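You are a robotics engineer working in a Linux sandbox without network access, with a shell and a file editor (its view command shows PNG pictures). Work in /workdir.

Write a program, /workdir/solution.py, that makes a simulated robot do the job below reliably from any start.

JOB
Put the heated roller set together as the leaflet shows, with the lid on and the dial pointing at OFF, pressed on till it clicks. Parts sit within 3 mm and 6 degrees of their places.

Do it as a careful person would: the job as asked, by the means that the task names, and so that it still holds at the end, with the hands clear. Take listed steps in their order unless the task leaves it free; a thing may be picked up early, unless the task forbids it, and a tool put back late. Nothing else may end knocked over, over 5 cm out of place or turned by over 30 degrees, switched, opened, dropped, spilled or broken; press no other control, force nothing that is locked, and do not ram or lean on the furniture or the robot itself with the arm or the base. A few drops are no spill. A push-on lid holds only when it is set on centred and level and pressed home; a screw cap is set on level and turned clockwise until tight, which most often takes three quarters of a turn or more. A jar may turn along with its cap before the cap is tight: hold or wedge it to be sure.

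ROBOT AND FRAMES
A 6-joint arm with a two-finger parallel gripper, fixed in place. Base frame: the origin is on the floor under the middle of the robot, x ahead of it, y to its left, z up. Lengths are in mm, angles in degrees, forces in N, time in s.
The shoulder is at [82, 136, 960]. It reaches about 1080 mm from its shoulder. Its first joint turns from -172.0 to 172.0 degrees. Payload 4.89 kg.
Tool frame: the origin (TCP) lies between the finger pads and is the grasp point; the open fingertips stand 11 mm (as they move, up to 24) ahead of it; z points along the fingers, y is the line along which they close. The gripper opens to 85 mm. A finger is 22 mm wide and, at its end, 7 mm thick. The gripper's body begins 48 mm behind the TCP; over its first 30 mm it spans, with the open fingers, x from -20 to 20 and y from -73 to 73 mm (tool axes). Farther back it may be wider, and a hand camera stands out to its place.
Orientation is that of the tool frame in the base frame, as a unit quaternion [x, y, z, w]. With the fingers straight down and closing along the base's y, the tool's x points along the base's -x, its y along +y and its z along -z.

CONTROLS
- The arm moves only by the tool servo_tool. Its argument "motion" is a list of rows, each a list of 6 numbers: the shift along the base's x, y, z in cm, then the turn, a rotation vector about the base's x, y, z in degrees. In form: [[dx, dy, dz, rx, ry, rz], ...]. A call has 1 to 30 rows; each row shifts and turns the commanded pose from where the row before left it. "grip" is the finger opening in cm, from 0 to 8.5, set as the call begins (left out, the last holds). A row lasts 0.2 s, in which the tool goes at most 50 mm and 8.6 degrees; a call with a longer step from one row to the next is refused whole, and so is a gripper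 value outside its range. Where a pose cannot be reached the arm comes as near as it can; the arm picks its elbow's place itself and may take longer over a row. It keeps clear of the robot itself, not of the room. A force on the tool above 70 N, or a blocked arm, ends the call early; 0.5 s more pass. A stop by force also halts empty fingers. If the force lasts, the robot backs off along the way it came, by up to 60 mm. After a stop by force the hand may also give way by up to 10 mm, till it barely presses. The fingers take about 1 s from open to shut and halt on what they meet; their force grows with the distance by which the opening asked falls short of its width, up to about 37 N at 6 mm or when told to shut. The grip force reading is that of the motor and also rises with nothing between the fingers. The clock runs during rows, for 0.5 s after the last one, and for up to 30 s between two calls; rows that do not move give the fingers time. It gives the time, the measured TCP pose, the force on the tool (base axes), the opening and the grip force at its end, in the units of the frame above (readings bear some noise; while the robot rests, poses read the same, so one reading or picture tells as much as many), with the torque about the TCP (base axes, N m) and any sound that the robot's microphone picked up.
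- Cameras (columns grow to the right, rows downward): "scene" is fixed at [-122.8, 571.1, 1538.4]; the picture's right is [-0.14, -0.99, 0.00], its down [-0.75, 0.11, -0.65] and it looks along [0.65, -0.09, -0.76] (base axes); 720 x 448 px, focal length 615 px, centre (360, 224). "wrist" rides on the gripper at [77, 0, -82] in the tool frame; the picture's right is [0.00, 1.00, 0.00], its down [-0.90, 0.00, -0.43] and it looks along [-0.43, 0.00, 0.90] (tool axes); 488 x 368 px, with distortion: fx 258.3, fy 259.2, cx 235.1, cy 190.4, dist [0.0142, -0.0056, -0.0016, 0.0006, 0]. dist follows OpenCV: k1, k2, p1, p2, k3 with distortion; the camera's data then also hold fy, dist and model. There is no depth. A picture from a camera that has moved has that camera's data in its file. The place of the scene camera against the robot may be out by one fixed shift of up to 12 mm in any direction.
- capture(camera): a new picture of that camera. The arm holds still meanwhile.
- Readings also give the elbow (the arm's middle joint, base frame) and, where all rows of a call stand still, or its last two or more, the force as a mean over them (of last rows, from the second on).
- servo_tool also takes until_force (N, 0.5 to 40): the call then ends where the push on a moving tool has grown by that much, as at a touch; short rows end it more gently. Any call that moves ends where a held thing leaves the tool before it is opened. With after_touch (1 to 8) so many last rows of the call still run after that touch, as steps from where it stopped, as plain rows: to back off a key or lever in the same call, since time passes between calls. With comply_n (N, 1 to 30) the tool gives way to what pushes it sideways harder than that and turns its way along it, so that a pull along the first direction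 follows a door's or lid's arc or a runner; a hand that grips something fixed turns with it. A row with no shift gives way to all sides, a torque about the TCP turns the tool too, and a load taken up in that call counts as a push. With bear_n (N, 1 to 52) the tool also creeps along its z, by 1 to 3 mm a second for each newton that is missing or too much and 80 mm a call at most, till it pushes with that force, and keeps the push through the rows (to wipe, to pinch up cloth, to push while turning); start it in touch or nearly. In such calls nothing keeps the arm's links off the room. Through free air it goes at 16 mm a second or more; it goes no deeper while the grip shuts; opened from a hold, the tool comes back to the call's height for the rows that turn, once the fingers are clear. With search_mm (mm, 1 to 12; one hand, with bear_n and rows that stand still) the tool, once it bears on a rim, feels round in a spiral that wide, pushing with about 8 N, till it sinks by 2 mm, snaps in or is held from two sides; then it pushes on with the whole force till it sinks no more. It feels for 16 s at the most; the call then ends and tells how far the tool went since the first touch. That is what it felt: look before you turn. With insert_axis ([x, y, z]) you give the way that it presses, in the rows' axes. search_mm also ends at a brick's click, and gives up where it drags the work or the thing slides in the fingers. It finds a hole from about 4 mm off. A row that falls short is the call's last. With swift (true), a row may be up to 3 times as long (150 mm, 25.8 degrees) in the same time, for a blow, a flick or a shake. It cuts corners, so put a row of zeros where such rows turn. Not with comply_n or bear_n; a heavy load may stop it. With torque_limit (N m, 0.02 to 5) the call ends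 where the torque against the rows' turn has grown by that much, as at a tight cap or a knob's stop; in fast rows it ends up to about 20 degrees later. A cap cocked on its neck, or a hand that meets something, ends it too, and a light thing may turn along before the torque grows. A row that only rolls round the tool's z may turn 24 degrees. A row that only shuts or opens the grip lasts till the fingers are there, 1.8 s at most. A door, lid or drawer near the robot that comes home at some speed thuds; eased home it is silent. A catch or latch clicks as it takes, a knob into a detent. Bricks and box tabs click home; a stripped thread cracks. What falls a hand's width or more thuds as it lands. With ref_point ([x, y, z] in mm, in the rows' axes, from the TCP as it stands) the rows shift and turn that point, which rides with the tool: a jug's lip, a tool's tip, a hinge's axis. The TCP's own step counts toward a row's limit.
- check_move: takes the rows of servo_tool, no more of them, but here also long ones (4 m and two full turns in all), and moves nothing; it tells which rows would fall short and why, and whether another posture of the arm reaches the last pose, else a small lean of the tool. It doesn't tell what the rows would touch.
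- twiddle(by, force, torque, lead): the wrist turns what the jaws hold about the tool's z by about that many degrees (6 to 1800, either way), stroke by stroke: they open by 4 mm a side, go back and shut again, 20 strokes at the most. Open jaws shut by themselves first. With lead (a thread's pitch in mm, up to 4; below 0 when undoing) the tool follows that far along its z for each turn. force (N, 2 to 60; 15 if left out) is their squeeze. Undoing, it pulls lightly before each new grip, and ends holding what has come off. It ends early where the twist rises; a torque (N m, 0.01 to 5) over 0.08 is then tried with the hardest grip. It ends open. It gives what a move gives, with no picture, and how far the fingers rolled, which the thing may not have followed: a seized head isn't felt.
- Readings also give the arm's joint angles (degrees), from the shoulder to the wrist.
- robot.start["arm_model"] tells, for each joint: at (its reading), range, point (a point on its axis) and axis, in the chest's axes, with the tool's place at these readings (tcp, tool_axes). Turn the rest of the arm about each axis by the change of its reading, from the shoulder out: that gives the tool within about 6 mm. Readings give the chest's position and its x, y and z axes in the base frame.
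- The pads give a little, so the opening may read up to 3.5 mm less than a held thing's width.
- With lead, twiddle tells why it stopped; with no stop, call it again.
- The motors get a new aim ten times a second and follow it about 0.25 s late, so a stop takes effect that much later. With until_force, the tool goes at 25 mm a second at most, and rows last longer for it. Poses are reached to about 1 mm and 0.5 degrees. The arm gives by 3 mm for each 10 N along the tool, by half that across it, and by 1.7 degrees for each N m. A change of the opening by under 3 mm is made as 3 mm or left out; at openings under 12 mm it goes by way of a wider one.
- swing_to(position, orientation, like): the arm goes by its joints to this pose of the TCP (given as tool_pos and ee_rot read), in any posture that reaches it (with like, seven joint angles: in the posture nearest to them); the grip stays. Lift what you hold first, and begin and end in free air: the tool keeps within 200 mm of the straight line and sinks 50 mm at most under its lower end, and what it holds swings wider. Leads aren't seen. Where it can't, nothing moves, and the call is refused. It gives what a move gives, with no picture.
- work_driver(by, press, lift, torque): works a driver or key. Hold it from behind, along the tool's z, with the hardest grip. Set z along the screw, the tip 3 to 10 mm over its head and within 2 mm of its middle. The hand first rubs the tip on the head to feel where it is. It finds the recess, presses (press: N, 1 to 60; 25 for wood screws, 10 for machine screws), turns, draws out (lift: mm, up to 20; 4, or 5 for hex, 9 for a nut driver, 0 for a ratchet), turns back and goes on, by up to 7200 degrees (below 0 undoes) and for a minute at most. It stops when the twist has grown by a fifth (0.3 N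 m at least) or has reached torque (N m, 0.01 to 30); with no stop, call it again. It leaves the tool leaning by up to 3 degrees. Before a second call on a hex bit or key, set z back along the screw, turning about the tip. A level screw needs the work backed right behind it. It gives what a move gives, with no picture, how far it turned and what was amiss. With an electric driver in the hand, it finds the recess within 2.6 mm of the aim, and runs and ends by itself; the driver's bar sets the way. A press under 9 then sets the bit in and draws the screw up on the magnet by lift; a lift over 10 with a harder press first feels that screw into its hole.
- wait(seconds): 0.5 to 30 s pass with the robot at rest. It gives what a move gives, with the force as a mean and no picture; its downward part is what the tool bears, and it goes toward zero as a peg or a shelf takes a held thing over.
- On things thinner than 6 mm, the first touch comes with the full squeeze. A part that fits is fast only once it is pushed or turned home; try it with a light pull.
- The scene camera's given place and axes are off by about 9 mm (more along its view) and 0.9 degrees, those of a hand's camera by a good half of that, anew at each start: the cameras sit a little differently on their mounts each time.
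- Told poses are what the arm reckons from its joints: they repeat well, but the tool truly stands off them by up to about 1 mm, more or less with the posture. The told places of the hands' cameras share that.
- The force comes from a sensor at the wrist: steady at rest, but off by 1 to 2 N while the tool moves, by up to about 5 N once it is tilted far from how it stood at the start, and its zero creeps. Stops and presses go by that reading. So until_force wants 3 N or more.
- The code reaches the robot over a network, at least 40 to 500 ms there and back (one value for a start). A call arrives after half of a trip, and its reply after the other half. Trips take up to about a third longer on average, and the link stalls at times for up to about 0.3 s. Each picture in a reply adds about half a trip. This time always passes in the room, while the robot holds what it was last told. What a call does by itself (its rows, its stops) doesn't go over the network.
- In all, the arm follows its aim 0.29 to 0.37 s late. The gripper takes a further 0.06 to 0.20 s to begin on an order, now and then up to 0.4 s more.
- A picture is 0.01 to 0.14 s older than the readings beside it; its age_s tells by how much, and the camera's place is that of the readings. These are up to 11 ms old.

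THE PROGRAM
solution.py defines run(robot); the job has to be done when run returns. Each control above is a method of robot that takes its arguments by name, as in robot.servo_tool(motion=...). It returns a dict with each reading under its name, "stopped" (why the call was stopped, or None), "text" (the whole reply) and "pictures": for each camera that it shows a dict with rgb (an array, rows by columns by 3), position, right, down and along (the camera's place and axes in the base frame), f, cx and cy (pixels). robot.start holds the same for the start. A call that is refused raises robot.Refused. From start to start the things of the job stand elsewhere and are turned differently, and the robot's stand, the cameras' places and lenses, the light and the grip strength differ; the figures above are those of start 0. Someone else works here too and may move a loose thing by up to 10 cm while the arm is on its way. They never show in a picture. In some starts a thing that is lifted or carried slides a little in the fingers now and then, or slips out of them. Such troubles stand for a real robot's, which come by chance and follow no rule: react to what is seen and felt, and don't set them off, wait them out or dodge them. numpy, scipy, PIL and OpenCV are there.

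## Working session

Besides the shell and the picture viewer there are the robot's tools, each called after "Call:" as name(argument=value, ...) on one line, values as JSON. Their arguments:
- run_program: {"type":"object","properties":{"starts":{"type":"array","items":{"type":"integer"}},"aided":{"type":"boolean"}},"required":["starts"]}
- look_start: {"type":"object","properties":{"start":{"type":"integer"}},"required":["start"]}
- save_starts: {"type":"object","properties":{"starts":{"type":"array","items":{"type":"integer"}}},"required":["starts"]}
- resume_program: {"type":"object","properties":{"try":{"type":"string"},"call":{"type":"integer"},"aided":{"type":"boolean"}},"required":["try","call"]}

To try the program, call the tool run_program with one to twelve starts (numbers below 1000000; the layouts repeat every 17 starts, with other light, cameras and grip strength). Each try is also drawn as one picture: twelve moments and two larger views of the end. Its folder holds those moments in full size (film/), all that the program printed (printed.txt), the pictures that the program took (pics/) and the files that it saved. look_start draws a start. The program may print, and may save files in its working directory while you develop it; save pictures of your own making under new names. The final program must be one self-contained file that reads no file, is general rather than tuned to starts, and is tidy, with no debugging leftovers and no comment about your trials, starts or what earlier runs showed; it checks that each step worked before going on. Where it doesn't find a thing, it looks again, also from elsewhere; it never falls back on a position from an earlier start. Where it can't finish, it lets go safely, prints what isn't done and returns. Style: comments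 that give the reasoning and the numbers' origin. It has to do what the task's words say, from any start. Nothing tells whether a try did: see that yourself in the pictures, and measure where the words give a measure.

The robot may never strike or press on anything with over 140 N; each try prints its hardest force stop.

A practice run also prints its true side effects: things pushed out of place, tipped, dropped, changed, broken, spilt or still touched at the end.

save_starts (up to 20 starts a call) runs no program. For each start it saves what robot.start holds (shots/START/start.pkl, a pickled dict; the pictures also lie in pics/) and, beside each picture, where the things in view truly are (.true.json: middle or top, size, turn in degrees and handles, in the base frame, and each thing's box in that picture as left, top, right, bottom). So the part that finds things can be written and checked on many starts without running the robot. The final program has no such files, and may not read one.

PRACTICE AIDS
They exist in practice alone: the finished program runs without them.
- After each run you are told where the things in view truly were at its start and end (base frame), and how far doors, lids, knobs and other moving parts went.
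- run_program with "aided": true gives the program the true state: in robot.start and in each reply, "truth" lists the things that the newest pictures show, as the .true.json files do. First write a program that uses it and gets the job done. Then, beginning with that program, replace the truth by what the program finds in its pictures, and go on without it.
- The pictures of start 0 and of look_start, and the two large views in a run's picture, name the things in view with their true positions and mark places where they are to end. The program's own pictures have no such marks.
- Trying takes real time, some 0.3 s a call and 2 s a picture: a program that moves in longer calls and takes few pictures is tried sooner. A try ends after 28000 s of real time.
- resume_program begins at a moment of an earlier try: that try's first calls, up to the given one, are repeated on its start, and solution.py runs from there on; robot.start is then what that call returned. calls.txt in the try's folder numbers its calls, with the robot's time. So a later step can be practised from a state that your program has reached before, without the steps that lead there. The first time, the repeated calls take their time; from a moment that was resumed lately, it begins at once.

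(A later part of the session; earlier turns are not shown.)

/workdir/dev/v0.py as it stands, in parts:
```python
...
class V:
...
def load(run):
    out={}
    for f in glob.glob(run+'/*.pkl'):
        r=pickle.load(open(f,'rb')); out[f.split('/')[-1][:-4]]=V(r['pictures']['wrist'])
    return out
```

Call:
resume_program(try="runs/007_start0", call=244, aided=true)

```text
start 0: the program ran to its end; ended at 342 s after 13 calls; force stops 0; side effects: none; picture: runs/008_start0/film.png
truly, at the start (base frame, mm): heated roller base middle [547.0, 577.0, 783.0], turned 40.0 degrees; grey heat guard middle [434.0, 765.0, 754.0], turned -43.0 degrees; large heated roller middle [455.0, 409.0, 768.0], turned -180.0 degrees; large roller clamp middle [408.0, 477.0, 758.0], turned -14.0 degrees; medium heated roller middle [289.0, 722.0, 768.0], turned 50.0 degrees; medium roller clamp middle [291.0, 534.0, 758.0], turned -128.0 degrees; large heated roller middle [369.0, 535.0, 768.0], turned -39.0 degrees; large roller clamp middle [406.0, 361.0, 758.0], turned 105.0 degrees; small heated roller middle [501.0, 342.0, 768.0], turned -18.0 degrees; small roller clamp middle [408.0, 663.0, 758.0], turned -106.0 degrees; small heated roller middle [261.0, 646.0, 768.0], turned -78.0 degrees; small roller clamp middle [282.0, 471.0, 758.0], turned 36.0 degrees; clear roller lid middle [712.0, 455.0, 785.0], turned 126.0 degrees; purple heat dial middle [635.0, 285.0, 748.0], turned -99.0 degrees; folded pink t-shirt middle [785.0, 213.0, 770.0], turned -44.0 degrees; folded teal t-shirt middle [776.0, 209.0, 750.0], turned -46.0 degrees
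truly, at the end (base frame, mm): heated roller base middle [547.0, 577.0, 783.0], turned 40.0 degrees; grey heat guard middle [534.0, 592.0, 792.0], turned 40.0 degrees; large heated roller middle [541.0, 402.0, 768.0], turned -179.0 degrees; large roller clamp middle [475.0, 580.0, 806.0], turned 40.0 degrees; medium heated roller middle [518.0, 612.0, 812.0], turned 141.0 degrees; medium roller clamp middle [517.0, 614.0, 806.0], turned 36.0 degrees; large heated roller middle [476.0, 578.0, 812.0], turned 50.0 degrees; large roller clamp middle [558.0, 649.0, 802.0], turned 40.0 degrees; small heated roller middle [517.0, 544.0, 812.0], turned 72.0 degrees; small roller clamp middle [516.0, 545.0, 806.0], turned 39.0 degrees; small heated roller middle [586.0, 600.0, 812.0], turned 11.0 degrees; small roller clamp middle [585.0, 601.0, 806.0], turned 39.0 degrees; clear roller lid middle [712.0, 455.0, 785.0], turned 126.0 degrees; purple heat dial middle [602.0, 544.0, 787.0], turned 35.0 degrees; leaflet middle [663.0, 814.0, 873.0], turned -51.0 degrees; folded pink t-shirt middle [785.0, 213.0, 770.0], turned -44.0 degrees
al 328.2 [601.9, 544.6, 829.8] [-0.2  0.4 -0.2] F [-0.3, -0.2, 0.6] T [0.02, -0.03, 0.01] w 0.0 29.9 166.9 []
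STOP stopped in row 6: the force on the tool changed by as much as was asked; the commanded pose now lies on the row's line, as far along as the tool got
in 329.9 [602.4, 544.5, 820.2] [0. 0. 0.] F [0.0, 0.4, 1.0] T [-0.05, -0.01, 0.02] w 0.0 29.6 166.9 ["stopped in row 6: the force on the tool changed by as much as was asked; the commanded pose now lies on the row's line, as far along as the tool got"]
[('purple heat dial', [602.0, 544.0, 788.0], 35.0, 0, [780.0, 797.0])]
press 331.2 [602.5, 544.5, 820.1] [0.1 0.  2.4] F [-0.3, -0.1, 4.2] T [-0.06, 0.05, 0.02] w 0.0 26.8 166.9 []
[('purple heat dial', [602.0, 544.0, 788.0], 35.0, 0, [780.0, 797.0])]
press 332.5 [602.5, 544.6, 820.0] [0.1 0.1 4.8] F [-1.9, -1.4, 10.2] T [-0.08, 0.08, 0.01] w 0.0 26.8 166.9 []
[('purple heat dial', [602.0, 544.0, 788.0], 35.0, 0, [779.0, 797.0])]
press 333.8 [602.3, 544.6, 820.0] [-0.1  0.1  7.3] F [-0.4, -1.5, 13.5] T [-0.11, 0.05, 0.01] w 0.0 27.5 166.9 []
[('purple heat dial', [602.0, 544.0, 788.0], 35.0, 0, [779.0, 796.0])]
press 335.1 [602.4, 544.6, 819.9] [0.  0.1 9.7] F [-3.2, -2.6, 17.4] T [-0.15, 0.15, 0.02] w 0.0 27.3 166.9 []
[('purple heat dial', [602.0, 544.0, 788.0], 35.0, 0, [779.0, 796.0])]
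press 336.4 [602.5, 544.6, 819.7] [ 0.1  0.1 12. ] F [-4.5, -3.8, 23.3] T [-0.17, 0.23, 0.02] w 0.0 26.9 166.9 []
[('purple heat dial', [602.0, 544.0, 788.0], 35.0, 0, [779.0, 796.0])]
press 337.7 [602.1, 544.2, 819.1] [-0.3 -0.3 13.9] F [-4.6, -3.6, 25.9] T [-0.19, 0.21, 0.01] w 0.0 27.2 166.9 ['heard: snap']
[('purple heat dial', [602.0, 544.0, 787.0], 35.0, 0, [778.0, 795.0])]
press 339.0 [602.1, 544.2, 819.0] [-0.3 -0.3 16.3] F [-6.4, -4.7, 31.8] T [-0.23, 0.23, 0.01] w 0.0 27.1 166.9 []
[('purple heat dial', [602.0, 544.0, 787.0], 35.0, 0, [778.0, 795.0])]
press 340.3 [602.1, 544.2, 819.0] [-0.3 -0.3 18.8] F [-7.5, -5.4, 35.5] T [-0.24, 0.22, 0.01] w 0.0 26.8 166.9 []
[('purple heat dial', [602.0, 544.0, 787.0], 35.0, 0, [778.0, 795.0])]
[('purple heat dial', [602.0, 544.0, 787.0], 35.0, 0, [778.0, 795.0])]
```

```bash
cd /workdir; R=$(ls -d runs/* | tail -1); cat $R/printed.txt | cut -c1-200 | head -8
```

```text
al 328.2 [601.9, 544.6, 829.8] [-0.2  0.4 -0.2] F [-0.3, -0.2, 0.6] T [0.02, -0.03, 0.01] w 0.0 29.9 166.9 []
STOP stopped in row 6: the force on the tool changed by as much as was asked; the commanded pose now lies on the row's line, as far along as the tool got
in 329.9 [602.4, 544.5, 820.2] [0. 0. 0.] F [0.0, 0.4, 1.0] T [-0.05, -0.01, 0.02] w 0.0 29.6 166.9 ["stopped in row 6: the force on the tool changed by as much as was asked; the commanded pose now li
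[('purple heat dial', [602.0, 544.0, 788.0], 35.0, 0, [780.0, 797.0])]
press 331.2 [602.5, 544.5, 820.1] [0.1 0.  2.4] F [-0.3, -0.1, 4.2] T [-0.06, 0.05, 0.02] w 0.0 26.8 166.9 []
[('purple heat dial', [602.0, 544.0, 788.0], 35.0, 0, [780.0, 797.0])]
press 332.5 [602.5, 544.6, 820.0] [0.1 0.1 4.8] F [-1.9, -1.4, 10.2] T [-0.08, 0.08, 0.01] w 0.0 26.8 166.9 []
[('purple heat dial', [602.0, 544.0, 788.0], 35.0, 0, [779.0, 797.0])]
```

Call:
save_starts(starts=[17,18,19,20,21,25,33,34,35,42,50,52,59,67,1718,1725,1733,5001,5002,5003])

```text
shots/17: start.pkl, pics/000_scene.true.json, pics/000_wrist.true.json
shots/18: start.pkl, pics/000_scene.true.json, pics/000_wrist.true.json
shots/19: start.pkl, pics/000_scene.true.json, pics/000_wrist.true.json
shots/20: start.pkl, pics/000_scene.true.json, pics/000_wrist.true.json
shots/21: start.pkl, pics/000_scene.true.json, pics/000_wrist.true.json
shots/25: start.pkl, pics/000_scene.true.json, pics/000_wrist.true.json
shots/33: start.pkl, pics/000_scene.true.json, pics/000_wrist.true.json
shots/34: start.pkl, pics/000_scene.true.json, pics/000_wrist.true.json
shots/35: start.pkl, pics/000_scene.true.json, pics/000_wrist.true.json
shots/42: start.pkl, pics/000_scene.true.json, pics/000_wrist.true.json
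shots/50: start.pkl, pics/000_scene.true.json, pics/000_wrist.true.json
shots/52: start.pkl, pics/000_scene.true.json, pics/000_wrist.true.json
shots/59: start.pkl, pics/000_scene.true.json, pics/000_wrist.true.json
shots/67: start.pkl, pics/000_scene.true.json, pics/000_wrist.true.json
shots/1718: start.pkl, pics/000_scene.true.json, pics/000_wrist.true.json
shots/1725: start.pkl, pics/000_scene.true.json, pics/000_wrist.true.json
shots/1733: start.pkl, pics/000_scene.true.json, pics/000_wrist.true.json
shots/5001: start.pkl, pics/000_scene.true.json, pics/000_wrist.true.json
shots/5002: start.pkl, pics/000_scene.true.json, pics/000_wrist.true.json
shots/5003: start.pkl, pics/000_scene.true.json, pics/000_wrist.true.json
```

```bash
cd /workdir; cat > /tmp/a.py <<'E'
import pickle,json,cv2,numpy as np,os
for i in sorted(map(int,os.listdir('shots')),key=lambda i:(i%17,i)):
    t=json.load(open(f'shots/{i}/pics/000_scene.true.json'))['things']
    b=[x for x in t if x['name']=='heated roller base'][0]
    r=lambda x:np.hypot(x['centre'][0]-60,x['centre'][1])
    az=lambda x:np.degrees(np.arctan2(x['centre'][1],x['centre'][0]-60))
    far=[f"{x['name'].split()[-1]}:{r(x):.0f}/{(x['yaw']-az(x)+180)%360-180:.0f}" for x in t if r(x)>870 and 'shirt' not in x['name']]
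    print(i%17,i,b['centre'],b['yaw'],f'{r(b):.0f}/{(b["yaw"]-az(b)+180)%360-180:.0f}',far,f'min {min(map(r,t)):.0f}')
E
python3 /tmp/a.py
```

```text
0 0 [547.0, 577.0, 783.0] 40.0 755/-10 [] min 500
0 17 [547.0, 577.0, 783.0] 40.0 755/-10 [] min 500
0 34 [547.0, 577.0, 783.0] 40.0 755/-10 [] min 500
1 1 [597.0, 639.0, 783.0] -49.0 835/-99 ['guard:1026/-34', 'clamp:966/-2', 'lid:872/-72'] min 660
1 18 [597.0, 639.0, 783.0] -49.0 835/-99 ['guard:1026/-34', 'clamp:966/-2', 'lid:872/-72'] min 660
1 35 [597.0, 639.0, 783.0] -49.0 835/-99 ['guard:1025/-34', 'clamp:966/-2', 'lid:872/-72'] min 660
1 52 [597.0, 639.0, 783.0] -49.0 835/-99 ['guard:1025/-34', 'clamp:966/-2', 'lid:872/-72'] min 660
1 1718 [597.0, 639.0, 783.0] -49.0 835/-99 ['guard:1025/-34', 'clamp:966/-2', 'lid:872/-72'] min 660
2 2 [807.0, 188.0, 783.0] -86.0 770/-100 ['guard:888/-118', 'clamp:909/148'] min 541
2 19 [807.0, 188.0, 783.0] -86.0 770/-100 ['guard:888/-117', 'clamp:908/147'] min 541
3 3 [334.0, -631.0, 783.0] -129.0 688/-62 ['lid:880/-65'] min 487
3 20 [334.0, -631.0, 783.0] -129.0 688/-62 ['lid:880/-65'] min 487
3 5001 [334.0, -631.0, 783.0] -129.0 688/-62 ['lid:880/-65'] min 487
4 4 [510.0, 655.0, 783.0] 28.0 795/-28 ['guard:960/-116'] min 576
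4 21 [510.0, 655.0, 783.0] 28.0 795/-28 ['guard:960/-116'] min 576
4 5002 [510.0, 655.0, 783.0] 28.0 795/-28 ['guard:960/-116'] min 576
5 5 [460.0, 592.0, 783.0] -61.0 714/-117 ['guard:894/-110'] min 512
5 5003 [460.0, 592.0, 783.0] -61.0 714/-117 ['guard:894/-110'] min 512
6 6 [511.0, 681.0, 783.0] 147.0 817/91 ['guard:940/53'] min 579
7 7 [459.0, 637.0, 783.0] -47.0 752/-105 ['guard:916/73', 'clamp:873/-24', 'clamp:913/-67'] min 571
8 8 [567.0, 659.0, 783.0] -50.0 831/-102 ['guard:982/-110', 'clamp:986/-110', 'clamp:900/175', 'lid:898/-57'] min 672
8 25 [567.0, 659.0, 783.0] -50.0 831/-102 ['guard:982/-110', 'clamp:987/-110', 'clamp:900/175', 'lid:898/-57'] min 672
8 42 [567.0, 659.0, 783.0] -50.0 831/-102 ['guard:982/-110', 'clamp:987/-110', 'clamp:900/175', 'lid:898/-57'] min 672
8 59 [567.0, 659.0, 783.0] -50.0 831/-102 ['guard:982/-110', 'clamp:986/-110', 'clamp:900/175', 'lid:898/-57'] min 672
8 1725 [567.0, 659.0, 783.0] -50.0 831/-102 ['guard:982/-110', 'clamp:987/-110', 'clamp:900/175', 'lid:898/-57'] min 672
9 9 [560.0, 670.0, 783.0] -138.0 836/169 ['guard:977/-108', 'lid:926/-80'] min 672
10 10 [534.0, 533.0, 783.0] -41.0 713/-89 ['guard:880/-104'] min 563
11 11 [562.0, 649.0, 783.0] -44.0 820/-96 ['guard:936/-110', 'clamp:1024/-4', 'clamp:978/-87', 'lid:907/-63'] min 647
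12 12 [536.0, 587.0, 783.0] -45.0 756/-96 ['guard:884/-113', 'clamp:880/-146'] min 567
13 13 [604.0, 576.0, 783.0] -139.0 792/174 ['guard:903/-27', 'clamp:975/-161'] min 608
14 14 [618.0, 597.0, 783.0] 48.0 817/1 ['lid:909/-78'] min 597
15 15 [542.0, 571.0, 783.0] -43.0 747/-93 ['guard:876/-102', 'clamp:880/68'] min 596
16 16 [597.0, 718.0, 783.0] -141.0 897/166 ['base:897/166', 'guard:974/-172', 'lid:895/-79'] min 675
16 33 [597.0, 718.0, 783.0] -141.0 897/166 ['base:897/166', 'guard:974/-172', 'lid:895/-79'] min 675
16 50 [597.0, 718.0, 783.0] -141.0 897/166 ['base:897/166', 'guard:974/-172', 'lid:895/-79'] min 675
16 67 [597.0, 718.0, 783.0] -141.0 897/166 ['base:897/166', 'guard:974/-172', 'lid:895/-79'] min 675
16 1733 [597.0, 718.0, 783.0] -141.0 897/166 ['base:897/166', 'guard:974/-172', 'lid:895/-79'] min 675
```

```bash
cd /workdir; cat > /tmp/a.py <<'E'
import sys; sys.path.insert(0,'dev')
from v0 import *
import os
st={}
for i in sorted(map(int,os.listdir('shots'))):
    s=pickle.load(open(f'shots/{i}/start.pkl','rb'))
    for cam in ('scene','wrist'):
        v=V(s['pictures'][cam]); hsv=cv2.cvtColor(v.im/255,cv2.COLOR_RGB2HSV)
        for x in json.load(open(f'shots/{i}/pics/000_{cam}.true.json'))['things']:
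            n=x['name']
            if 'clamp' in n or 'leaf' in n: continue
            l,t,r,b=x['box']; h=hsv[t:b,l:r].reshape(-1,3)
            if len(h)<50 or l<2 or t<2 or r>v.im.shape[1]-3 or b>v.im.shape[0]-3: continue
            if 'lid' in n: h=h[(h[:,0]>240)&(h[:,0]<290)&(h[:,1]>.35)]
            elif 'guard' in n: h=h[h[:,2]<np.percentile(h[:,2],40)]
            elif 'base' in n: h=h[h[:,2]>np.percentile(h[:,2],60)]
            else: h=h[h[:,1]>np.percentile(h[:,1],60)]
            if len(h)>3: st.setdefault((n,cam),[]).append(np.median(h,0))
for k,a in sorted(st.items()):
    a=np.array(a); print(k,len(a),*[np.percentile(a[:,j],[0,10,50,90,100]).round(0 if j==0 else 2) for j in range(3)])
E
python3 /tmp/a.py; python3 - <<'E'
import pickle,cv2,numpy as np
ims=[]
for i in [17,18,19,20,21,25,33,34,35,42,50,52,59,67,1718,1725,1733,5001,5002,5003]:
    s=pickle.load(open(f'/workdir/shots/{i}/start.pkl','rb'))
    ims.append(np.hstack([cv2.resize(s['pictures']['scene']['rgb'],(240,150),interpolation=cv2.INTER_AREA),cv2.resize(s['pictures']['wrist']['rgb'],(160,150),interpolation=cv2.INTER_AREA)])[:,:,::-1])
    print(i,s['pictures']['wrist']['rgb'].shape,s['pictures']['wrist']['f'],s['pictures']['scene']['rgb'].shape,s['tool_pos'],(s['pictures']['wrist']['position']-s['tool_pos']).round(1),s['pictures']['wrist']['along'],s['joint angles'][5])
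cv2.imwrite('/tmp/m.png',np.vstack([np.hstack(ims[i:i+4]) for i in range(0,20,4)]))
E
```

```text
17 (368, 488, 3) 258.3 (448, 720, 3) [521.1, 206.9, 1055.2] [-77.2   0.1  82.2] [ 4.308e-01  3.000e-04 -9.024e-01] 90.0
18 (368, 488, 3) 258.3 (448, 720, 3) [245.0, 393.7, 1057.8] [-77.2   0.3  82.3] [ 0.431  -0.0016 -0.9024] 90.1
19 (368, 488, 3) 258.3 (448, 720, 3) [524.4, 209.1, 1098.1] [-77.3   0.1  82.2] [ 4.311e-01  4.000e-04 -9.022e-01] 90.0
20 (368, 488, 3) 258.3 (448, 720, 3) [246.9, -404.1, 1088.7] [-77.1   0.4  82.2] [ 4.304e-01 -9.000e-04 -9.027e-01] 90.0
21 (368, 488, 3) 258.3 (448, 720, 3) [514.2, 149.6, 1092.0] [-76.9  -0.4  82.4] [ 0.4308  0.0042 -0.9025] 89.8
25 (368, 488, 3) 258.3 (448, 720, 3) [372.1, 459.0, 1098.0] [-77.2   0.5  82.3] [ 4.303e-01 -6.000e-04 -9.027e-01] 90.0
33 (368, 488, 3) 258.3 (448, 720, 3) [77.1, 513.1, 1066.3] [-77.6   0.   82.1] [ 0.4322 -0.001  -0.9017] 90.0
34 (368, 488, 3) 258.3 (448, 720, 3) [516.3, 287.7, 1081.0] [-76.4   0.1  79.8] [ 4.326e-01 -5.000e-04 -9.016e-01] 90.0
35 (368, 488, 3) 258.3 (448, 720, 3) [204.5, 464.9, 1100.0] [-77.4   0.   82. ] [ 0.431  -0.001  -0.9024] 90.1
42 (368, 488, 3) 258.3 (448, 720, 3) [243.0, 594.6, 1041.6] [-77.1   0.4  82.1] [ 0.4315 -0.0011 -0.9021] 90.0
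50 (368, 488, 3) 258.3 (448, 720, 3) [388.8, 474.9, 1063.1] [-77.    0.3  82.5] [ 4.286e-01  5.000e-04 -9.035e-01] 90.0
52 (368, 488, 3) 258.3 (448, 720, 3) [354.9, 458.9, 1083.2] [-77.4   0.1  81.8] [ 4.343e-01  4.000e-04 -9.008e-01] 90.1
59 (368, 488, 3) 258.3 (448, 720, 3) [447.9, 348.3, 993.4] [-77.5   0.2  82.1] [ 0.4314 -0.0014 -0.9022] 90.1
67 (368, 488, 3) 258.3 (448, 720, 3) [320.0, 332.1, 1038.9] [-76.8   0.2  82.3] [ 4.289e-01  2.000e-04 -9.034e-01] 89.9
1718 (368, 488, 3) 258.3 (448, 720, 3) [448.4, 237.0, 1049.4] [-77.    0.3  82.5] [ 4.280e-01 -2.000e-04 -9.038e-01] 90.0
1725 (368, 488, 3) 258.3 (448, 720, 3) [522.9, 201.0, 1083.4] [-77.3   0.4  82. ] [ 0.4301 -0.0014 -0.9028] 90.0
1733 (368, 488, 3) 258.3 (448, 720, 3) [141.5, 493.8, 1071.7] [-77.2   0.2  82.3] [ 4.283e-01  2.000e-04 -9.036e-01] 90.0
5001 (368, 488, 3) 258.3 (448, 720, 3) [111.0, -532.4, 1003.6] [-76.9   0.2  82.1] [ 4.300e-01 -7.000e-04 -9.029e-01] 90.0
5002 (368, 488, 3) 258.3 (448, 720, 3) [22.8, 520.6, 1009.4] [-77.5   0.3  82. ] [ 0.4313  0.0012 -0.9022] 90.0
5003 (368, 488, 3) 258.3 (448, 720, 3) [340.4, 536.2, 1101.8] [-77.3   0.3  82.1] [ 4.296e-01 -2.000e-04 -9.030e-01] 90.0Traceback (most recent call last):
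  File "/tmp/a.py", line 12, in <module>
    l,t,r,b=x['box']; h=hsv[t:b,l:r].reshape(-1,3)
            ~^^^^^^^
KeyError: 'box'
```

View /tmp/m.png

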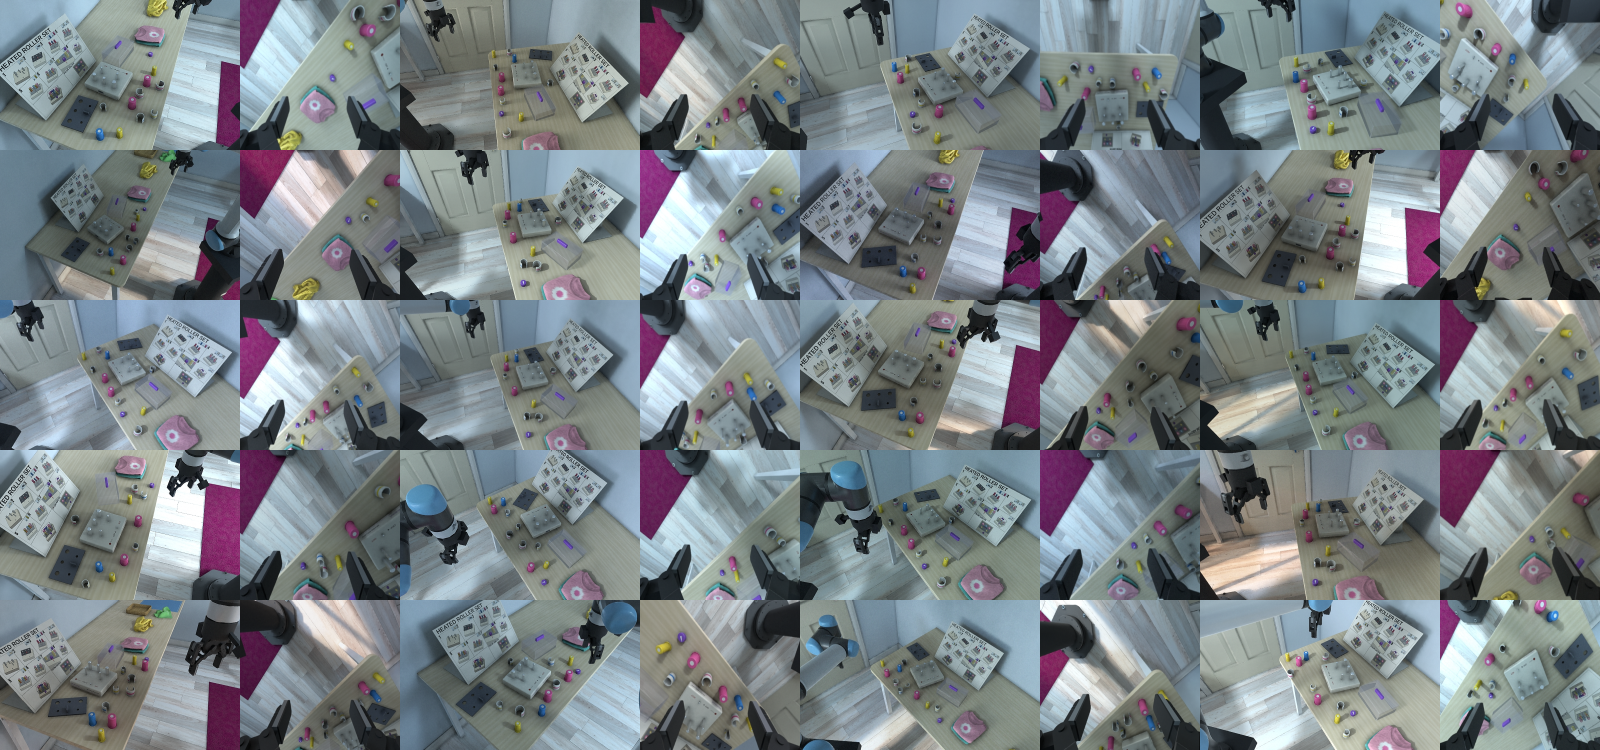

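```bash
cd /workdir; sed -i "s/if 'clamp' in n or 'leaf' in n: continue/if 'clamp' in n or 'leaf' in n or 'box' not in x: continue/" /tmp/a.py; python3 /tmp/a.py
```

```text
('clear roller lid', 'scene') 37 [250. 253. 255. 260. 271.] [0.53 0.55 0.57 0.59 0.6 ] [0.33 0.48 0.59 0.72 0.76]
('clear roller lid', 'wrist') 8 [248. 251. 254. 260. 263.] [0.5  0.52 0.56 0.57 0.58] [0.43 0.44 0.61 0.78 0.89]
('folded pink t-shirt', 'scene') 5 [294. 299. 309. 325. 328.] [0.19 0.19 0.23 0.24 0.24] [0.39 0.43 0.51 0.56 0.58]
('folded pink t-shirt', 'wrist') 5 [290. 298. 311. 325. 327.] [0.18 0.19 0.23 0.24 0.24] [0.47 0.49 0.53 0.58 0.61]
('folded teal t-shirt', 'scene') 5 [180. 182. 185. 189. 190.] [0.35 0.36 0.41 0.43 0.43] [0.32 0.32 0.45 0.49 0.5 ]
('folded teal t-shirt', 'wrist') 5 [180. 183. 205. 273. 318.] [0.24 0.25 0.29 0.33 0.35] [0.48 0.49 0.52 0.59 0.62]
('grey heat guard', 'scene') 37 [197. 205. 210. 213. 218.] [0.19 0.22 0.31 0.34 0.37] [0.16 0.2  0.25 0.28 0.31]
('grey heat guard', 'wrist') 17 [200. 203. 210. 212. 213.] [0.17 0.22 0.3  0.34 0.4 ] [0.13 0.15 0.24 0.31 0.32]
('heated roller base', 'scene') 37 [ 38. 153. 185. 198. 207.] [0.05 0.08 0.13 0.16 0.18] [0.36 0.41 0.51 0.65 0.76]
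('heated roller base', 'wrist') 16 [164. 166. 193. 198. 200.] [0.05 0.09 0.13 0.17 0.2 ] [0.39 0.46 0.61 0.71 0.75]
('large heated roller', 'scene') 74 [318. 319. 323. 332. 341.] [0.51 0.53 0.55 0.59 0.63] [0.25 0.34 0.43 0.57 0.77]
('large heated roller', 'wrist') 55 [308. 316. 322. 328. 332.] [0.49 0.51 0.54 0.56 0.59] [0.32 0.41 0.51 0.61 0.72]
('medium heated roller', 'scene') 37 [208. 210. 211. 213. 214.] [0.73 0.74 0.77 0.79 0.8 ] [0.31 0.36 0.44 0.56 0.64]
('medium heated roller', 'wrist') 25 [211. 211. 212. 213. 213.] [0.71 0.72 0.74 0.76 0.8 ] [0.43 0.46 0.57 0.7  0.78]
('purple heat dial', 'scene') 37 [250. 253. 255. 260. 273.] [0.54 0.56 0.58 0.6  0.61] [0.41 0.46 0.56 0.71 0.76]
('purple heat dial', 'wrist') 25 [251. 252. 256. 259. 260.] [0.52 0.54 0.56 0.59 0.61] [0.42 0.49 0.58 0.7  0.82]
('small heated roller', 'scene') 74 [49. 54. 59. 61. 64.] [0.62 0.65 0.67 0.73 0.76] [0.3  0.36 0.45 0.64 0.9 ]
('small heated roller', 'wrist') 48 [53. 56. 59. 63. 69.] [0.33 0.62 0.64 0.68 0.7 ] [0.38 0.45 0.55 0.67 0.79]
```

```bash
cd /workdir; mkdir -p src; cat > src/a_head.py <<'E'
"""Puts the heated roller set together: guard, back rollers, their clamps, front
rollers, their clamps, dial (at OFF, pressed till it snaps), lid.

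The scene camera only says roughly where the set lies.  All measuring is done with
the wrist camera, by fitting the parts' known outlines to its pictures; the camera's
mount is calibrated on the base's printed marks first.  Every part is measured before
it is taken, again in the fingers before it is fitted, and once more in its seat.

Lengths are in mm, angles in degrees, forces in N.  Poses are 4 x 4 matrices.
"""
import itertools

import cv2
import numpy as np
from scipy import ndimage
from scipy.optimize import least_squares
from scipy.spatial.transform import Rotation

E
cat > src/b_geom.py <<'E'

# ---------------------------------------------------------------- geometry

UP = np.array([0.0, 0.0, 1.0])
inv = np.linalg.inv
norm = np.linalg.norm


def shift(x, y=0.0, z=0.0):
    T = np.eye(4)
    T[:3, 3] = (x, y, z) if np.isscalar(x) else x
    return T


def turn(rotvec):
    """A rotation by a vector in degrees; a plain number turns about z."""
    T = np.eye(4)
    vector = rotvec * UP if np.isscalar(rotvec) else rotvec
    T[:3, :3] = cv2.Rodrigues(np.radians(np.asarray(vector, float)))[0]
    return T


def rotvec(T):
    return Rotation.from_matrix(T[..., :3, :3]).as_rotvec(degrees=True)


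def motion(six):
    return shift(six[:3]) @ turn(six[3:6])


def apply(T, points):
    return np.asarray(points, float) @ T[:3, :3].T + T[:3, 3]


def wrap(angle):
    return (angle + 180.0) % 360.0 - 180.0


def heading(vector):
    return float(np.degrees(np.arctan2(vector[1], vector[0])))


def direction(angle):
    a = np.radians(angle)
    return np.stack([np.cos(a), np.sin(a), np.zeros_like(a)], -1)


def unit(v):
    return v / (norm(v, axis=-1, keepdims=True) + 1e-9)


def tilt(T):
    """Angle between a part's axis and the vertical."""
    return float(np.degrees(np.arccos(np.clip(T[2, 2], -1, 1))))


def hand(yaw, lean=0.0):
    """Fingers down with the camera on the side of `yaw`.  A lean tips the fingers about
    their closing line towards that side, so the camera comes over them."""
    return turn(yaw) @ turn([0, -lean, 0]) @ np.diag([1.0, -1.0, -1.0, 1.0])


class Failed(Exception):
    """A step that cannot be finished."""

E
cat > src/e_arm.py <<'E'

# ---------------------------------------------------------------- arm

def fingertip(width):
    """How far the fingertips stand ahead of the TCP: they swing on 57 mm links, from
    11 mm when open to 24 mm when shut."""
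    return 24.0 - 57.0 + np.sqrt(57.0 ** 2 - (width / 2 - 6.0) ** 2)


def hand_balls(width):
    """The hand as balls (x, y, z, radius) in the tool frame.  Sizes are the given ones;
    those of the links and the camera are read off pictures and rounded up."""
    tip, half = fingertip(width), width / 2
    balls = []
    for side in (-1, 1):
        balls += [(x, side * (half + 3.5), tip - 3.5 - z, 3.5)
                  for x in (-7.5, 0, 7.5) for z in (0, 7.5, 15, 22.5, 30)]
        balls += [(x, side * (half + 8), tip - z, 5) for x in (-3, 3) for z in (11, 19, 27)]
        balls += [(x, side * (half + 10), tip - 42, 9) for x in (-8, 8)]
        balls += [(x, side * (0.7 * half + 25), tip - 55, 11) for x in (-8, 8)]
    balls += [(0, y, -66, 22) for y in (-52, -26, 0, 26, 52)]
    balls += [(0, 0, z, 44) for z in (-110, -150, -195)]
    balls += [(45, 0, -110, 20), (83, 0, -95, 28)]
    return np.array(balls, float)


class Arm:
    """Moves the tool, and keeps count of the commanded pose that the rows start from."""

    ROLL_LIMIT = 170.0   # the last joint ends at 175
    ELBOW_SPARE = 7.0    # this much short of full stretch leaves the elbow bent by 15 degrees

    def __init__(self, robot):
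        self.robot = robot
        model = robot.start["arm_model"]
        point = np.array(model["point"]) + robot.start["chest position"]
        across = np.array(model["axis"][1])
        flat = lambda v: norm(v - across * (v @ across))
        self.root = point[0]
        self.offset = (point[6] - point[0]) @ across
        self.stretch = flat(point[3] - point[1]) + flat(point[4] - point[3])
        self.wrist = abs((point[6] - point[5]) @ model["axis"][5])
        self.hand = (np.array(model["tcp"]) - model["point"][5]) @ model["axis"][6]
        self.reading = robot.start
        self.opening = robot.start["gripper_width"]
        self.goal = self.pose
        self.heard = []

    @property
    def pose(self):
        T = shift(self.reading["tool_pos"])
        T[:3, :3] = Rotation.from_quat(self.reading["ee_rot"]).as_matrix()
        return T

    @property
    def width(self):
        return self.reading["gripper_width"]

    @property
    def force(self):
        return np.array(self.reading["ft_force"], float)

    def posture(self, T):
        """For tool poses: stretch to spare, last joint's angle, and balls round the wrist."""
        z = T[..., :3, 2]
        centre = T[..., :3, 3] - self.hand * z
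        d = centre - self.root
        r = np.maximum(np.hypot(d[..., 0], d[..., 1]), self.offset + 1)
        first = np.degrees(np.arctan2(d[..., 1], d[..., 0]) - np.arcsin(self.offset / r))
        out, across = direction(first), direction(first + 90)
        back = unit(np.cross(across, z))
        joint = centre + self.wrist * back
        spare = self.stretch - np.hypot(((joint - self.root) * out).sum(-1),
                                        joint[..., 2] - self.root[2])
        y = T[..., :3, 1]
        zero = np.cross(z, back)
        roll = np.degrees(np.arctan2((np.cross(zero, y) * z).sum(-1), (zero * y).sum(-1)))
        forearm = joint - self.offset * across
        return spare, roll, np.stack([centre, joint, forearm, forearm - 120 * out], -2)

    def reaches(self, T):
        spare, roll, _ = self.posture(T)
        return (spare > self.ELBOW_SPARE) & (abs(roll) < self.ROLL_LIMIT)

    def inward(self, point):
        """Heading from a point to the arm's first axis."""
        return heading(self.root - point[:3])

    def call(self, rows, **options):
        self.reading = self.robot.servo_tool(motion=rows, **options)
        self.heard += [line for line in self.reading["text"].splitlines()
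                       if line.startswith("heard")]
        return self.reading["stopped"]

    def follow(self, path, speed=200.0, until_force=None):
        """Goes through finely spaced poses; False if something stopped it on the way.
        A last row of zeros lets the arm, which is 0.35 s late, come to rest."""
        path = np.array([self.goal, *path])
        steps = np.maximum(norm(np.diff(path[:, :3, 3], axis=0), axis=1) / (0.2 * speed),
                           norm(rotvec(path[1:] @ inv(path[:-1])), axis=1) / 7.5)
        clock = np.concatenate([[0], np.cumsum(steps + 1e-9)])
        # Two rows each to gather and to lose speed keep a held part from being jerked.
        ramp = 0 if until_force else 2
        count = int(np.ceil(clock[-1])) + ramp
        pace = np.minimum(np.arange(1, count + 1), np.arange(count, 0, -1)).clip(0, ramp + 1)
        poses = [self.goal]
        for s in np.interp(np.cumsum(pace) / pace.sum() * clock[-1], clock, range(len(path))):
            i = min(int(s), len(path) - 2)
            poses.append(between(path[i], path[i + 1], s - i))
        poses.append(poses[-1])
        options = {"until_force": until_force} if until_force else {}
        for i in range(0, len(poses) - 1, 30):
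            part = poses[i:i + 31]
            rows = [[*((b[:3, 3] - a[:3, 3]) / 10).tolist(), *rotvec(b @ inv(a)).tolist()]
                    for a, b in zip(part, part[1:])]
            stopped = self.call(rows, **options)
            if stopped:
                self.resume(part, stopped)
                return False
        self.goal = poses[-1]
        return True

    def resume(self, poses, reason):
        """Works out where the commanded pose lies after a stop."""
        self.goal = self.pose
        if "row's line" in reason:
            a, b = poses[0], poses[-1]
            way = b[:3, 3] - a[:3, 3]
            self.goal = between(a, b, (self.goal[:3, 3] - a[:3, 3]) @ way / (way @ way + 1e-9))

    def settle(self):
        """In free air: lets the count of the commanded pose creep towards the reading.  The
        joints move in steps worth about 1 mm, so one reading is trusted by a fifth only."""
        off = norm(self.pose[:3, 3] - self.goal[:3, 3])
        self.goal = between(self.goal, self.pose, 0.2 if off < 2.5 else 1.0)

    def line(self, goal, speed=200.0, until_force=None):
        return self.follow([goal], speed, until_force)

    def rise(self, height, speed=100.0, until_force=None):
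        return self.line(shift(0, 0, height) @ self.goal, speed, until_force)

    def grip(self, width):
        self.opening = width
        self.call([[0.0] * 6] * 2, grip=width / 10)


def between(a, b, share):
    T = turn(share * rotvec(b @ inv(a))) @ a
    T[:3, 3] = a[:3, 3] + share * (b[:3, 3] - a[:3, 3])
    return T

E
cat > /tmp/a.py <<'E'
import pickle
for f in ('a_head','b_geom','e_arm'): exec(open(f'src/{f}.py').read())
class R: start=pickle.load(open('shots/0/start.pkl','rb'))
A=Arm(R); print(A.root,A.offset,A.stretch,A.wrist,A.hand,A.posture(A.pose)[:2])
# check against run 004: tool pos, yaw, lean -> j4, j7
for p,yaw,lean,j in [([444.6,772.5,884.9],220,25.5,(4.7,13.4)),([391.5,729.4,825.9],220,-29.5,(86.7,16.0)),([315.2,743.6,822.6],220,25.5,(31.6,16.9)),([563.8,571.4,906.1],340,0,(68.1,-121.6))]:
    s,r,_=A.posture(shift(p)@hand(yaw,lean)); d=A.stretch-s
    print(s,r,np.degrees(np.arccos(np.clip((d*d-425**2-392**2)/(2*425*392),-1,1))),j)
E
python3 /tmp/a.py
```

```text
[6.01e+01 1.00e-01 9.60e+02] 134.03298 816.9253109682988 100.04618000000008 241.9917 (np.float64(326.20239963903657), np.float64(-9.088605788594377))
-61.957920738446546 11.787142721289467 0.0 (4.7, 13.4)
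221.95406206112773 16.40666054151952 86.61017989537349 (86.7, 16.0)
31.901549925629865 17.040395544101177 32.19298315433633 (31.6, 16.9)
140.53783221978472 -121.53740985866109 68.29788981874539 (68.1, -121.6)
```

```bash
cd /workdir; python3 - <<'E'
s=open('src/e_arm.py').read()
s=s.replace('''    def grip(self, width):''','''    def travel(self, goal, height, room):
        """Up to `height`, across, and down to the goal.  `room(poses)` gives the free space
        round the hand; where that or the reach runs out, the way bends towards the robot."""
        a, b = (shift(0, 0, max(0.0, height - T[2, 3])) @ T for T in (self.goal, goal))
        path = self.swing(a, b)
        need = min(12.0, room(np.array([a, b])).min() - 1)
        pulls = np.array([direction(self.inward(T[:3, 3])) for T in path])
        bend = np.zeros(len(path))
        for _ in range(40):
            bent = path.copy()
            bent[:, :3, 3] += bend[:, None] * pulls
            bad = (self.posture(bent)[0] < self.ELBOW_SPARE - 1) | (room(bent) < need)
            if not bad.any():
                break
            bend[bad] += 8
            index = np.arange(len(bend))
            bend = (bend - 6.0 * abs(index - index[:, None])).max(1)
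        else:
            raise Failed("no clear way for the hand")
        for leg in (bent[:1], bent[1:], [goal]):
            far = max(norm(T[:3, 3] - self.goal[:3, 3]) + norm(rotvec(T @ inv(self.goal)))
                      for T in leg)
            if far > 0.05 and not self.follow(leg):
                raise Failed("the arm was stopped on its way: " + self.reading["stopped"])
        self.settle()

    def swing(self, a, b):
        """Poses from a to b, turned about the vertical the way that the last joint allows."""
        q = Rotation.from_matrix((b @ inv(a))[:3, :3]).as_quat()
        twist = wrap(2 * np.degrees(np.arctan2(q[2], q[3])))
        for angle in (twist, twist - np.copysign(360, twist)):
            count = 2 + int(max(norm(b[:3, 3] - a[:3, 3]) / 15, abs(angle) / 4, 4))
            unturned = turn(-angle) @ b
            path = np.array([turn(s * angle) @ between(a, unturned, s)
                             for s in np.linspace(0, 1, count)])
            path[:, :3, 3] = np.linspace(a[:3, 3], b[:3, 3], count)
            roll = self.posture(path)[1]
            if abs(np.diff(roll)).max() < 90 and abs(roll[1:-1]).max() < self.ROLL_LIMIT + 4:
                return path
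        middle = (a[:3, 3] + b[:3, 3]) / 2
        via = shift(middle) @ hand(self.inward(middle))
        if np.allclose(via[:3, :3], a[:3, :3], atol=0.1) or np.allclose(via[:3, :3], b[:3, :3], atol=0.1):
            raise Failed("the wrist cannot turn that way")
        return np.concatenate([self.swing(a, via), self.swing(via, b)[1:]])

    def grip(self, width):''')
open('src/e_arm.py','w').write(s)
E
cat > src/d_view.py <<'E'

# ---------------------------------------------------------------- pictures

# Hue range and least saturation of the parts' colours; daylight shifts hues by 15 degrees.
COLOURS = {"pink": (300, 348, 0.36), "blue": (198, 225, 0.52),
           "yellow": (42, 75, 0.48), "purple": (240, 285, 0.36)}


class View:
    """One picture with its camera.  `fix` is the calibration: the camera's true pose in
    the frame of its told one.  `tool` and `width` say where the fingers were."""

    def __init__(self, picture, fix=np.eye(4), tool=None, width=None):
        self.rgb = picture["rgb"].astype(np.float32)
        self.hsv = cv2.cvtColor(self.rgb / 255, cv2.COLOR_RGB2HSV)
        self.told = shift(picture["position"])
        axes = np.column_stack([picture[k] for k in ("right", "down", "along")])
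        self.told[:3, :3] = Rotation.from_matrix(axes).as_matrix()
        self.camera = self.told @ fix
        self.focal = np.array([picture["f"], picture.get("fy", picture["f"])])
        self.centre = np.array([picture["cx"], picture["cy"]])
        self.lens = np.array(picture.get("dist", np.zeros(5)), float)
        self.tool, self.width = tool, width

    @property
    def eye(self):
        return self.camera[:3, 3]

    def bend(self, x, y):
        k1, k2, p1, p2, k3 = self.lens
        r2 = np.minimum(x * x + y * y, 2.5)
        gain = 1 + r2 * (k1 + r2 * (k2 + r2 * k3))
        return np.stack([x * gain + 2 * p1 * x * y + p2 * (r2 + 2 * x * x),
                         y * gain + p1 * (r2 + 2 * y * y) + 2 * p2 * x * y], -1)

    def project(self, points, camera=None):
        camera = self.camera if camera is None else camera
        q = (np.asarray(points, float) - camera[:3, 3]) @ camera[:3, :3]
        depth = np.maximum(q[..., 2], 1.0)
        return self.bend(q[..., 0] / depth, q[..., 1] / depth) * self.focal + self.centre

    def ray(self, pixels):
        xy = seen = (np.asarray(pixels, float) - self.centre) / self.focal
        for _ in range(3):
            xy = xy + seen - self.bend(xy[..., 0], xy[..., 1])
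        return unit(np.concatenate([xy, np.ones_like(xy[..., :1])], -1) @ self.camera[:3, :3].T)

    def on_level(self, pixels, z):
        ray = self.ray(pixels)
        return self.eye + ray * (z - self.eye[2]) / np.minimum(ray[..., 2:], -0.02)

    def scale(self, point):
        """Pixels per mm at a point."""
        return self.focal[0] / max((point - self.eye) @ self.camera[:3, 2], 1.0)

    def inside(self, pixels, margin=2):
        size = np.array(self.rgb.shape[1::-1])
        return ((pixels >= margin) & (pixels <= size - 1 - margin)).all(-1)

    def sample(self, image, pixels):
        maps = pixels.reshape(-1, pixels.shape[-2], 2).astype(np.float32)
        values = cv2.remap(image, maps, None, cv2.INTER_LINEAR, borderMode=cv2.BORDER_REPLICATE)
        return values.reshape(pixels.shape[:-1] + image.shape[2:])

    def colour(self, name):
        return has_colour(self.hsv, name)


def has_colour(hsv, name):
    low, high, saturation = COLOURS[name]
    return (hsv[..., 0] > low) & (hsv[..., 0] < high) & (hsv[..., 1] > saturation) & (hsv[..., 2] > 0.1)


def blobs(mask, least=4):
    """Connected patches of a mask, each as its pixels (column, row)."""
    labels, _ = ndimage.label(mask)
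    for number, box in enumerate(ndimage.find_objects(labels), 1):
        rows, columns = np.nonzero(labels[box] == number)
        if len(rows) >= least:
            yield np.column_stack([columns + box[1].start, rows + box[0].start])


def rough_centre(view, table):
    """Middle of the densest group of roller-sized coloured spots within the arm's reach."""
    spots = []
    for name in COLOURS:
        for pixels in blobs(view.colour(name)):
            point = view.on_level(pixels.mean(0), table + 30)
            area = len(pixels) / view.scale(point) ** 2
            # A dial shows about 550 square mm, a large roller about 2300.
            if 350 < area < 3200 and 300 < norm(point[:2]) < 1250:
                spots.append(point)
    if len(spots) < 3:
        return None
    spots = np.array(spots)
    near = norm(spots - spots[:, None], axis=-1) < 420
    group = spots[near[near.sum(1).argmax()]]
    return (group.min(0) + group.max(0)) / 2

E
cat > /tmp/a.py <<'E'
import pickle,os,json
for f in ('a_head','b_geom','d_view'): exec(open(f'src/{f}.py').read())
for i in sorted(map(int,os.listdir('shots'))):
    s=pickle.load(open(f'shots/{i}/start.pkl','rb'))
    t=json.load(open(f'shots/{i}/pics/000_scene.true.json'))['things']
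    c=rough_centre(View(s['pictures']['scene']),740)
    P=np.array([x['centre'] for x in t if 'shirt' not in x['name'] and 'leaf' not in x['name']])
    u=unit((c-[60,0,0])*[1,1,0]); v=np.cross(UP,u)
    print(i,f'r {norm(c[:2]-[60,0]):.0f} base',((P[0]-c)@u).round(),((P[0]-c)@v).round(),'u',((P-c)@u).min().round(),((P-c)@u).max().round(),'v',((P-c)@v).min().round(),((P-c)@v).max().round(),end=' | ' if i%2==0 else '\n')
E
python3 /tmp/a.py
```

```text
0 r 685 base 69.0 42.0 u -190.0 128.0 v -223.0 329.0 | 1 r 716 base 112.0 109.0 u -84.0 260.0 v -268.0 354.0
2 r 723 base 48.0 12.0 u -198.0 186.0 v -219.0 321.0 | 3 r 636 base 42.0 113.0 u -206.0 243.0 v -157.0 378.0
4 r 642 base 152.0 13.0 u -73.0 294.0 v -262.0 319.0 | 5 r 611 base 104.0 26.0 u -112.0 253.0 v -241.0 336.0
6 r 637 base 170.0 120.0 u -103.0 240.0 v -266.0 410.0 | 7 r 630 base 120.0 55.0 u -125.0 278.0 v -300.0 304.0
8 r 699 base 127.0 90.0 u -51.0 285.0 v -269.0 362.0 | 9 r 785 base 49.0 55.0 u -115.0 160.0 v -239.0 355.0
10 r 619 base 90.0 83.0 u -68.0 241.0 v -251.0 388.0 | 11 r 716 base 101.0 73.0 u -95.0 288.0 v -234.0 306.0
12 r 695 base 60.0 38.0 u -136.0 185.0 v -206.0 355.0 | 13 r 714 base 70.0 119.0 u -151.0 148.0 v -194.0 457.0
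14 r 689 base 126.0 57.0 u -95.0 207.0 v -238.0 303.0 | 15 r 707 base 34.0 97.0 u -182.0 155.0 v -248.0 308.0
16 r 775 base 87.0 245.0 u -140.0 120.0 v -85.0 518.0 | 17 r 665 base 89.0 20.0 u -166.0 155.0 v -240.0 309.0
18 r 680 base 153.0 39.0 u -43.0 319.0 v -323.0 289.0 | 19 r 700 base 70.0 10.0 u -176.0 208.0 v -220.0 320.0
20 r 622 base 60.0 88.0 u -183.0 255.0 v -180.0 354.0 | 21 r 672 base 121.0 65.0 u -104.0 248.0 v -225.0 361.0
25 r 730 base 96.0 93.0 u -81.0 254.0 v -267.0 365.0
33 r 736 base 160.0 41.0 u -78.0 208.0 v -243.0 359.0
34 r 677 base 78.0 12.0 u -177.0 145.0 v -246.0 302.0 | 35 r 699 base 135.0 31.0 u -64.0 301.0 v -329.0 281.0
42 r 713 base 110.0 116.0 u -62.0 268.0 v -249.0 387.0 | 50 r 784 base 68.0 277.0 u -169.0 110.0 v -59.0 541.0 | 52 r 715 base 119.0 38.0 u -78.0 284.0 v -324.0 288.0 | 59 r 754 base 73.0 92.0 u -105.0 230.0 v -267.0 364.0
67 r 770 base 92.0 244.0 u -135.0 125.0 v -86.0 517.0
1718 r 701 base 132.0 43.0 u -63.0 296.0 v -320.0 293.0 | 1725 r 740 base 84.0 113.0 u -88.0 242.0 v -251.0 385.0
1733 r 821 base 35.0 269.0 u -200.0 74.0 v -66.0 535.0
5001 r 682 base -3.0 105.0 u -249.0 196.0 v -164.0 371.0
5002 r 587 base 208.0 6.0 u -20.0 351.0 v -268.0 313.0 | 5003 r 594 base 120.0 5.0 u -102.0 276.0 v -256.0 320.0
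```

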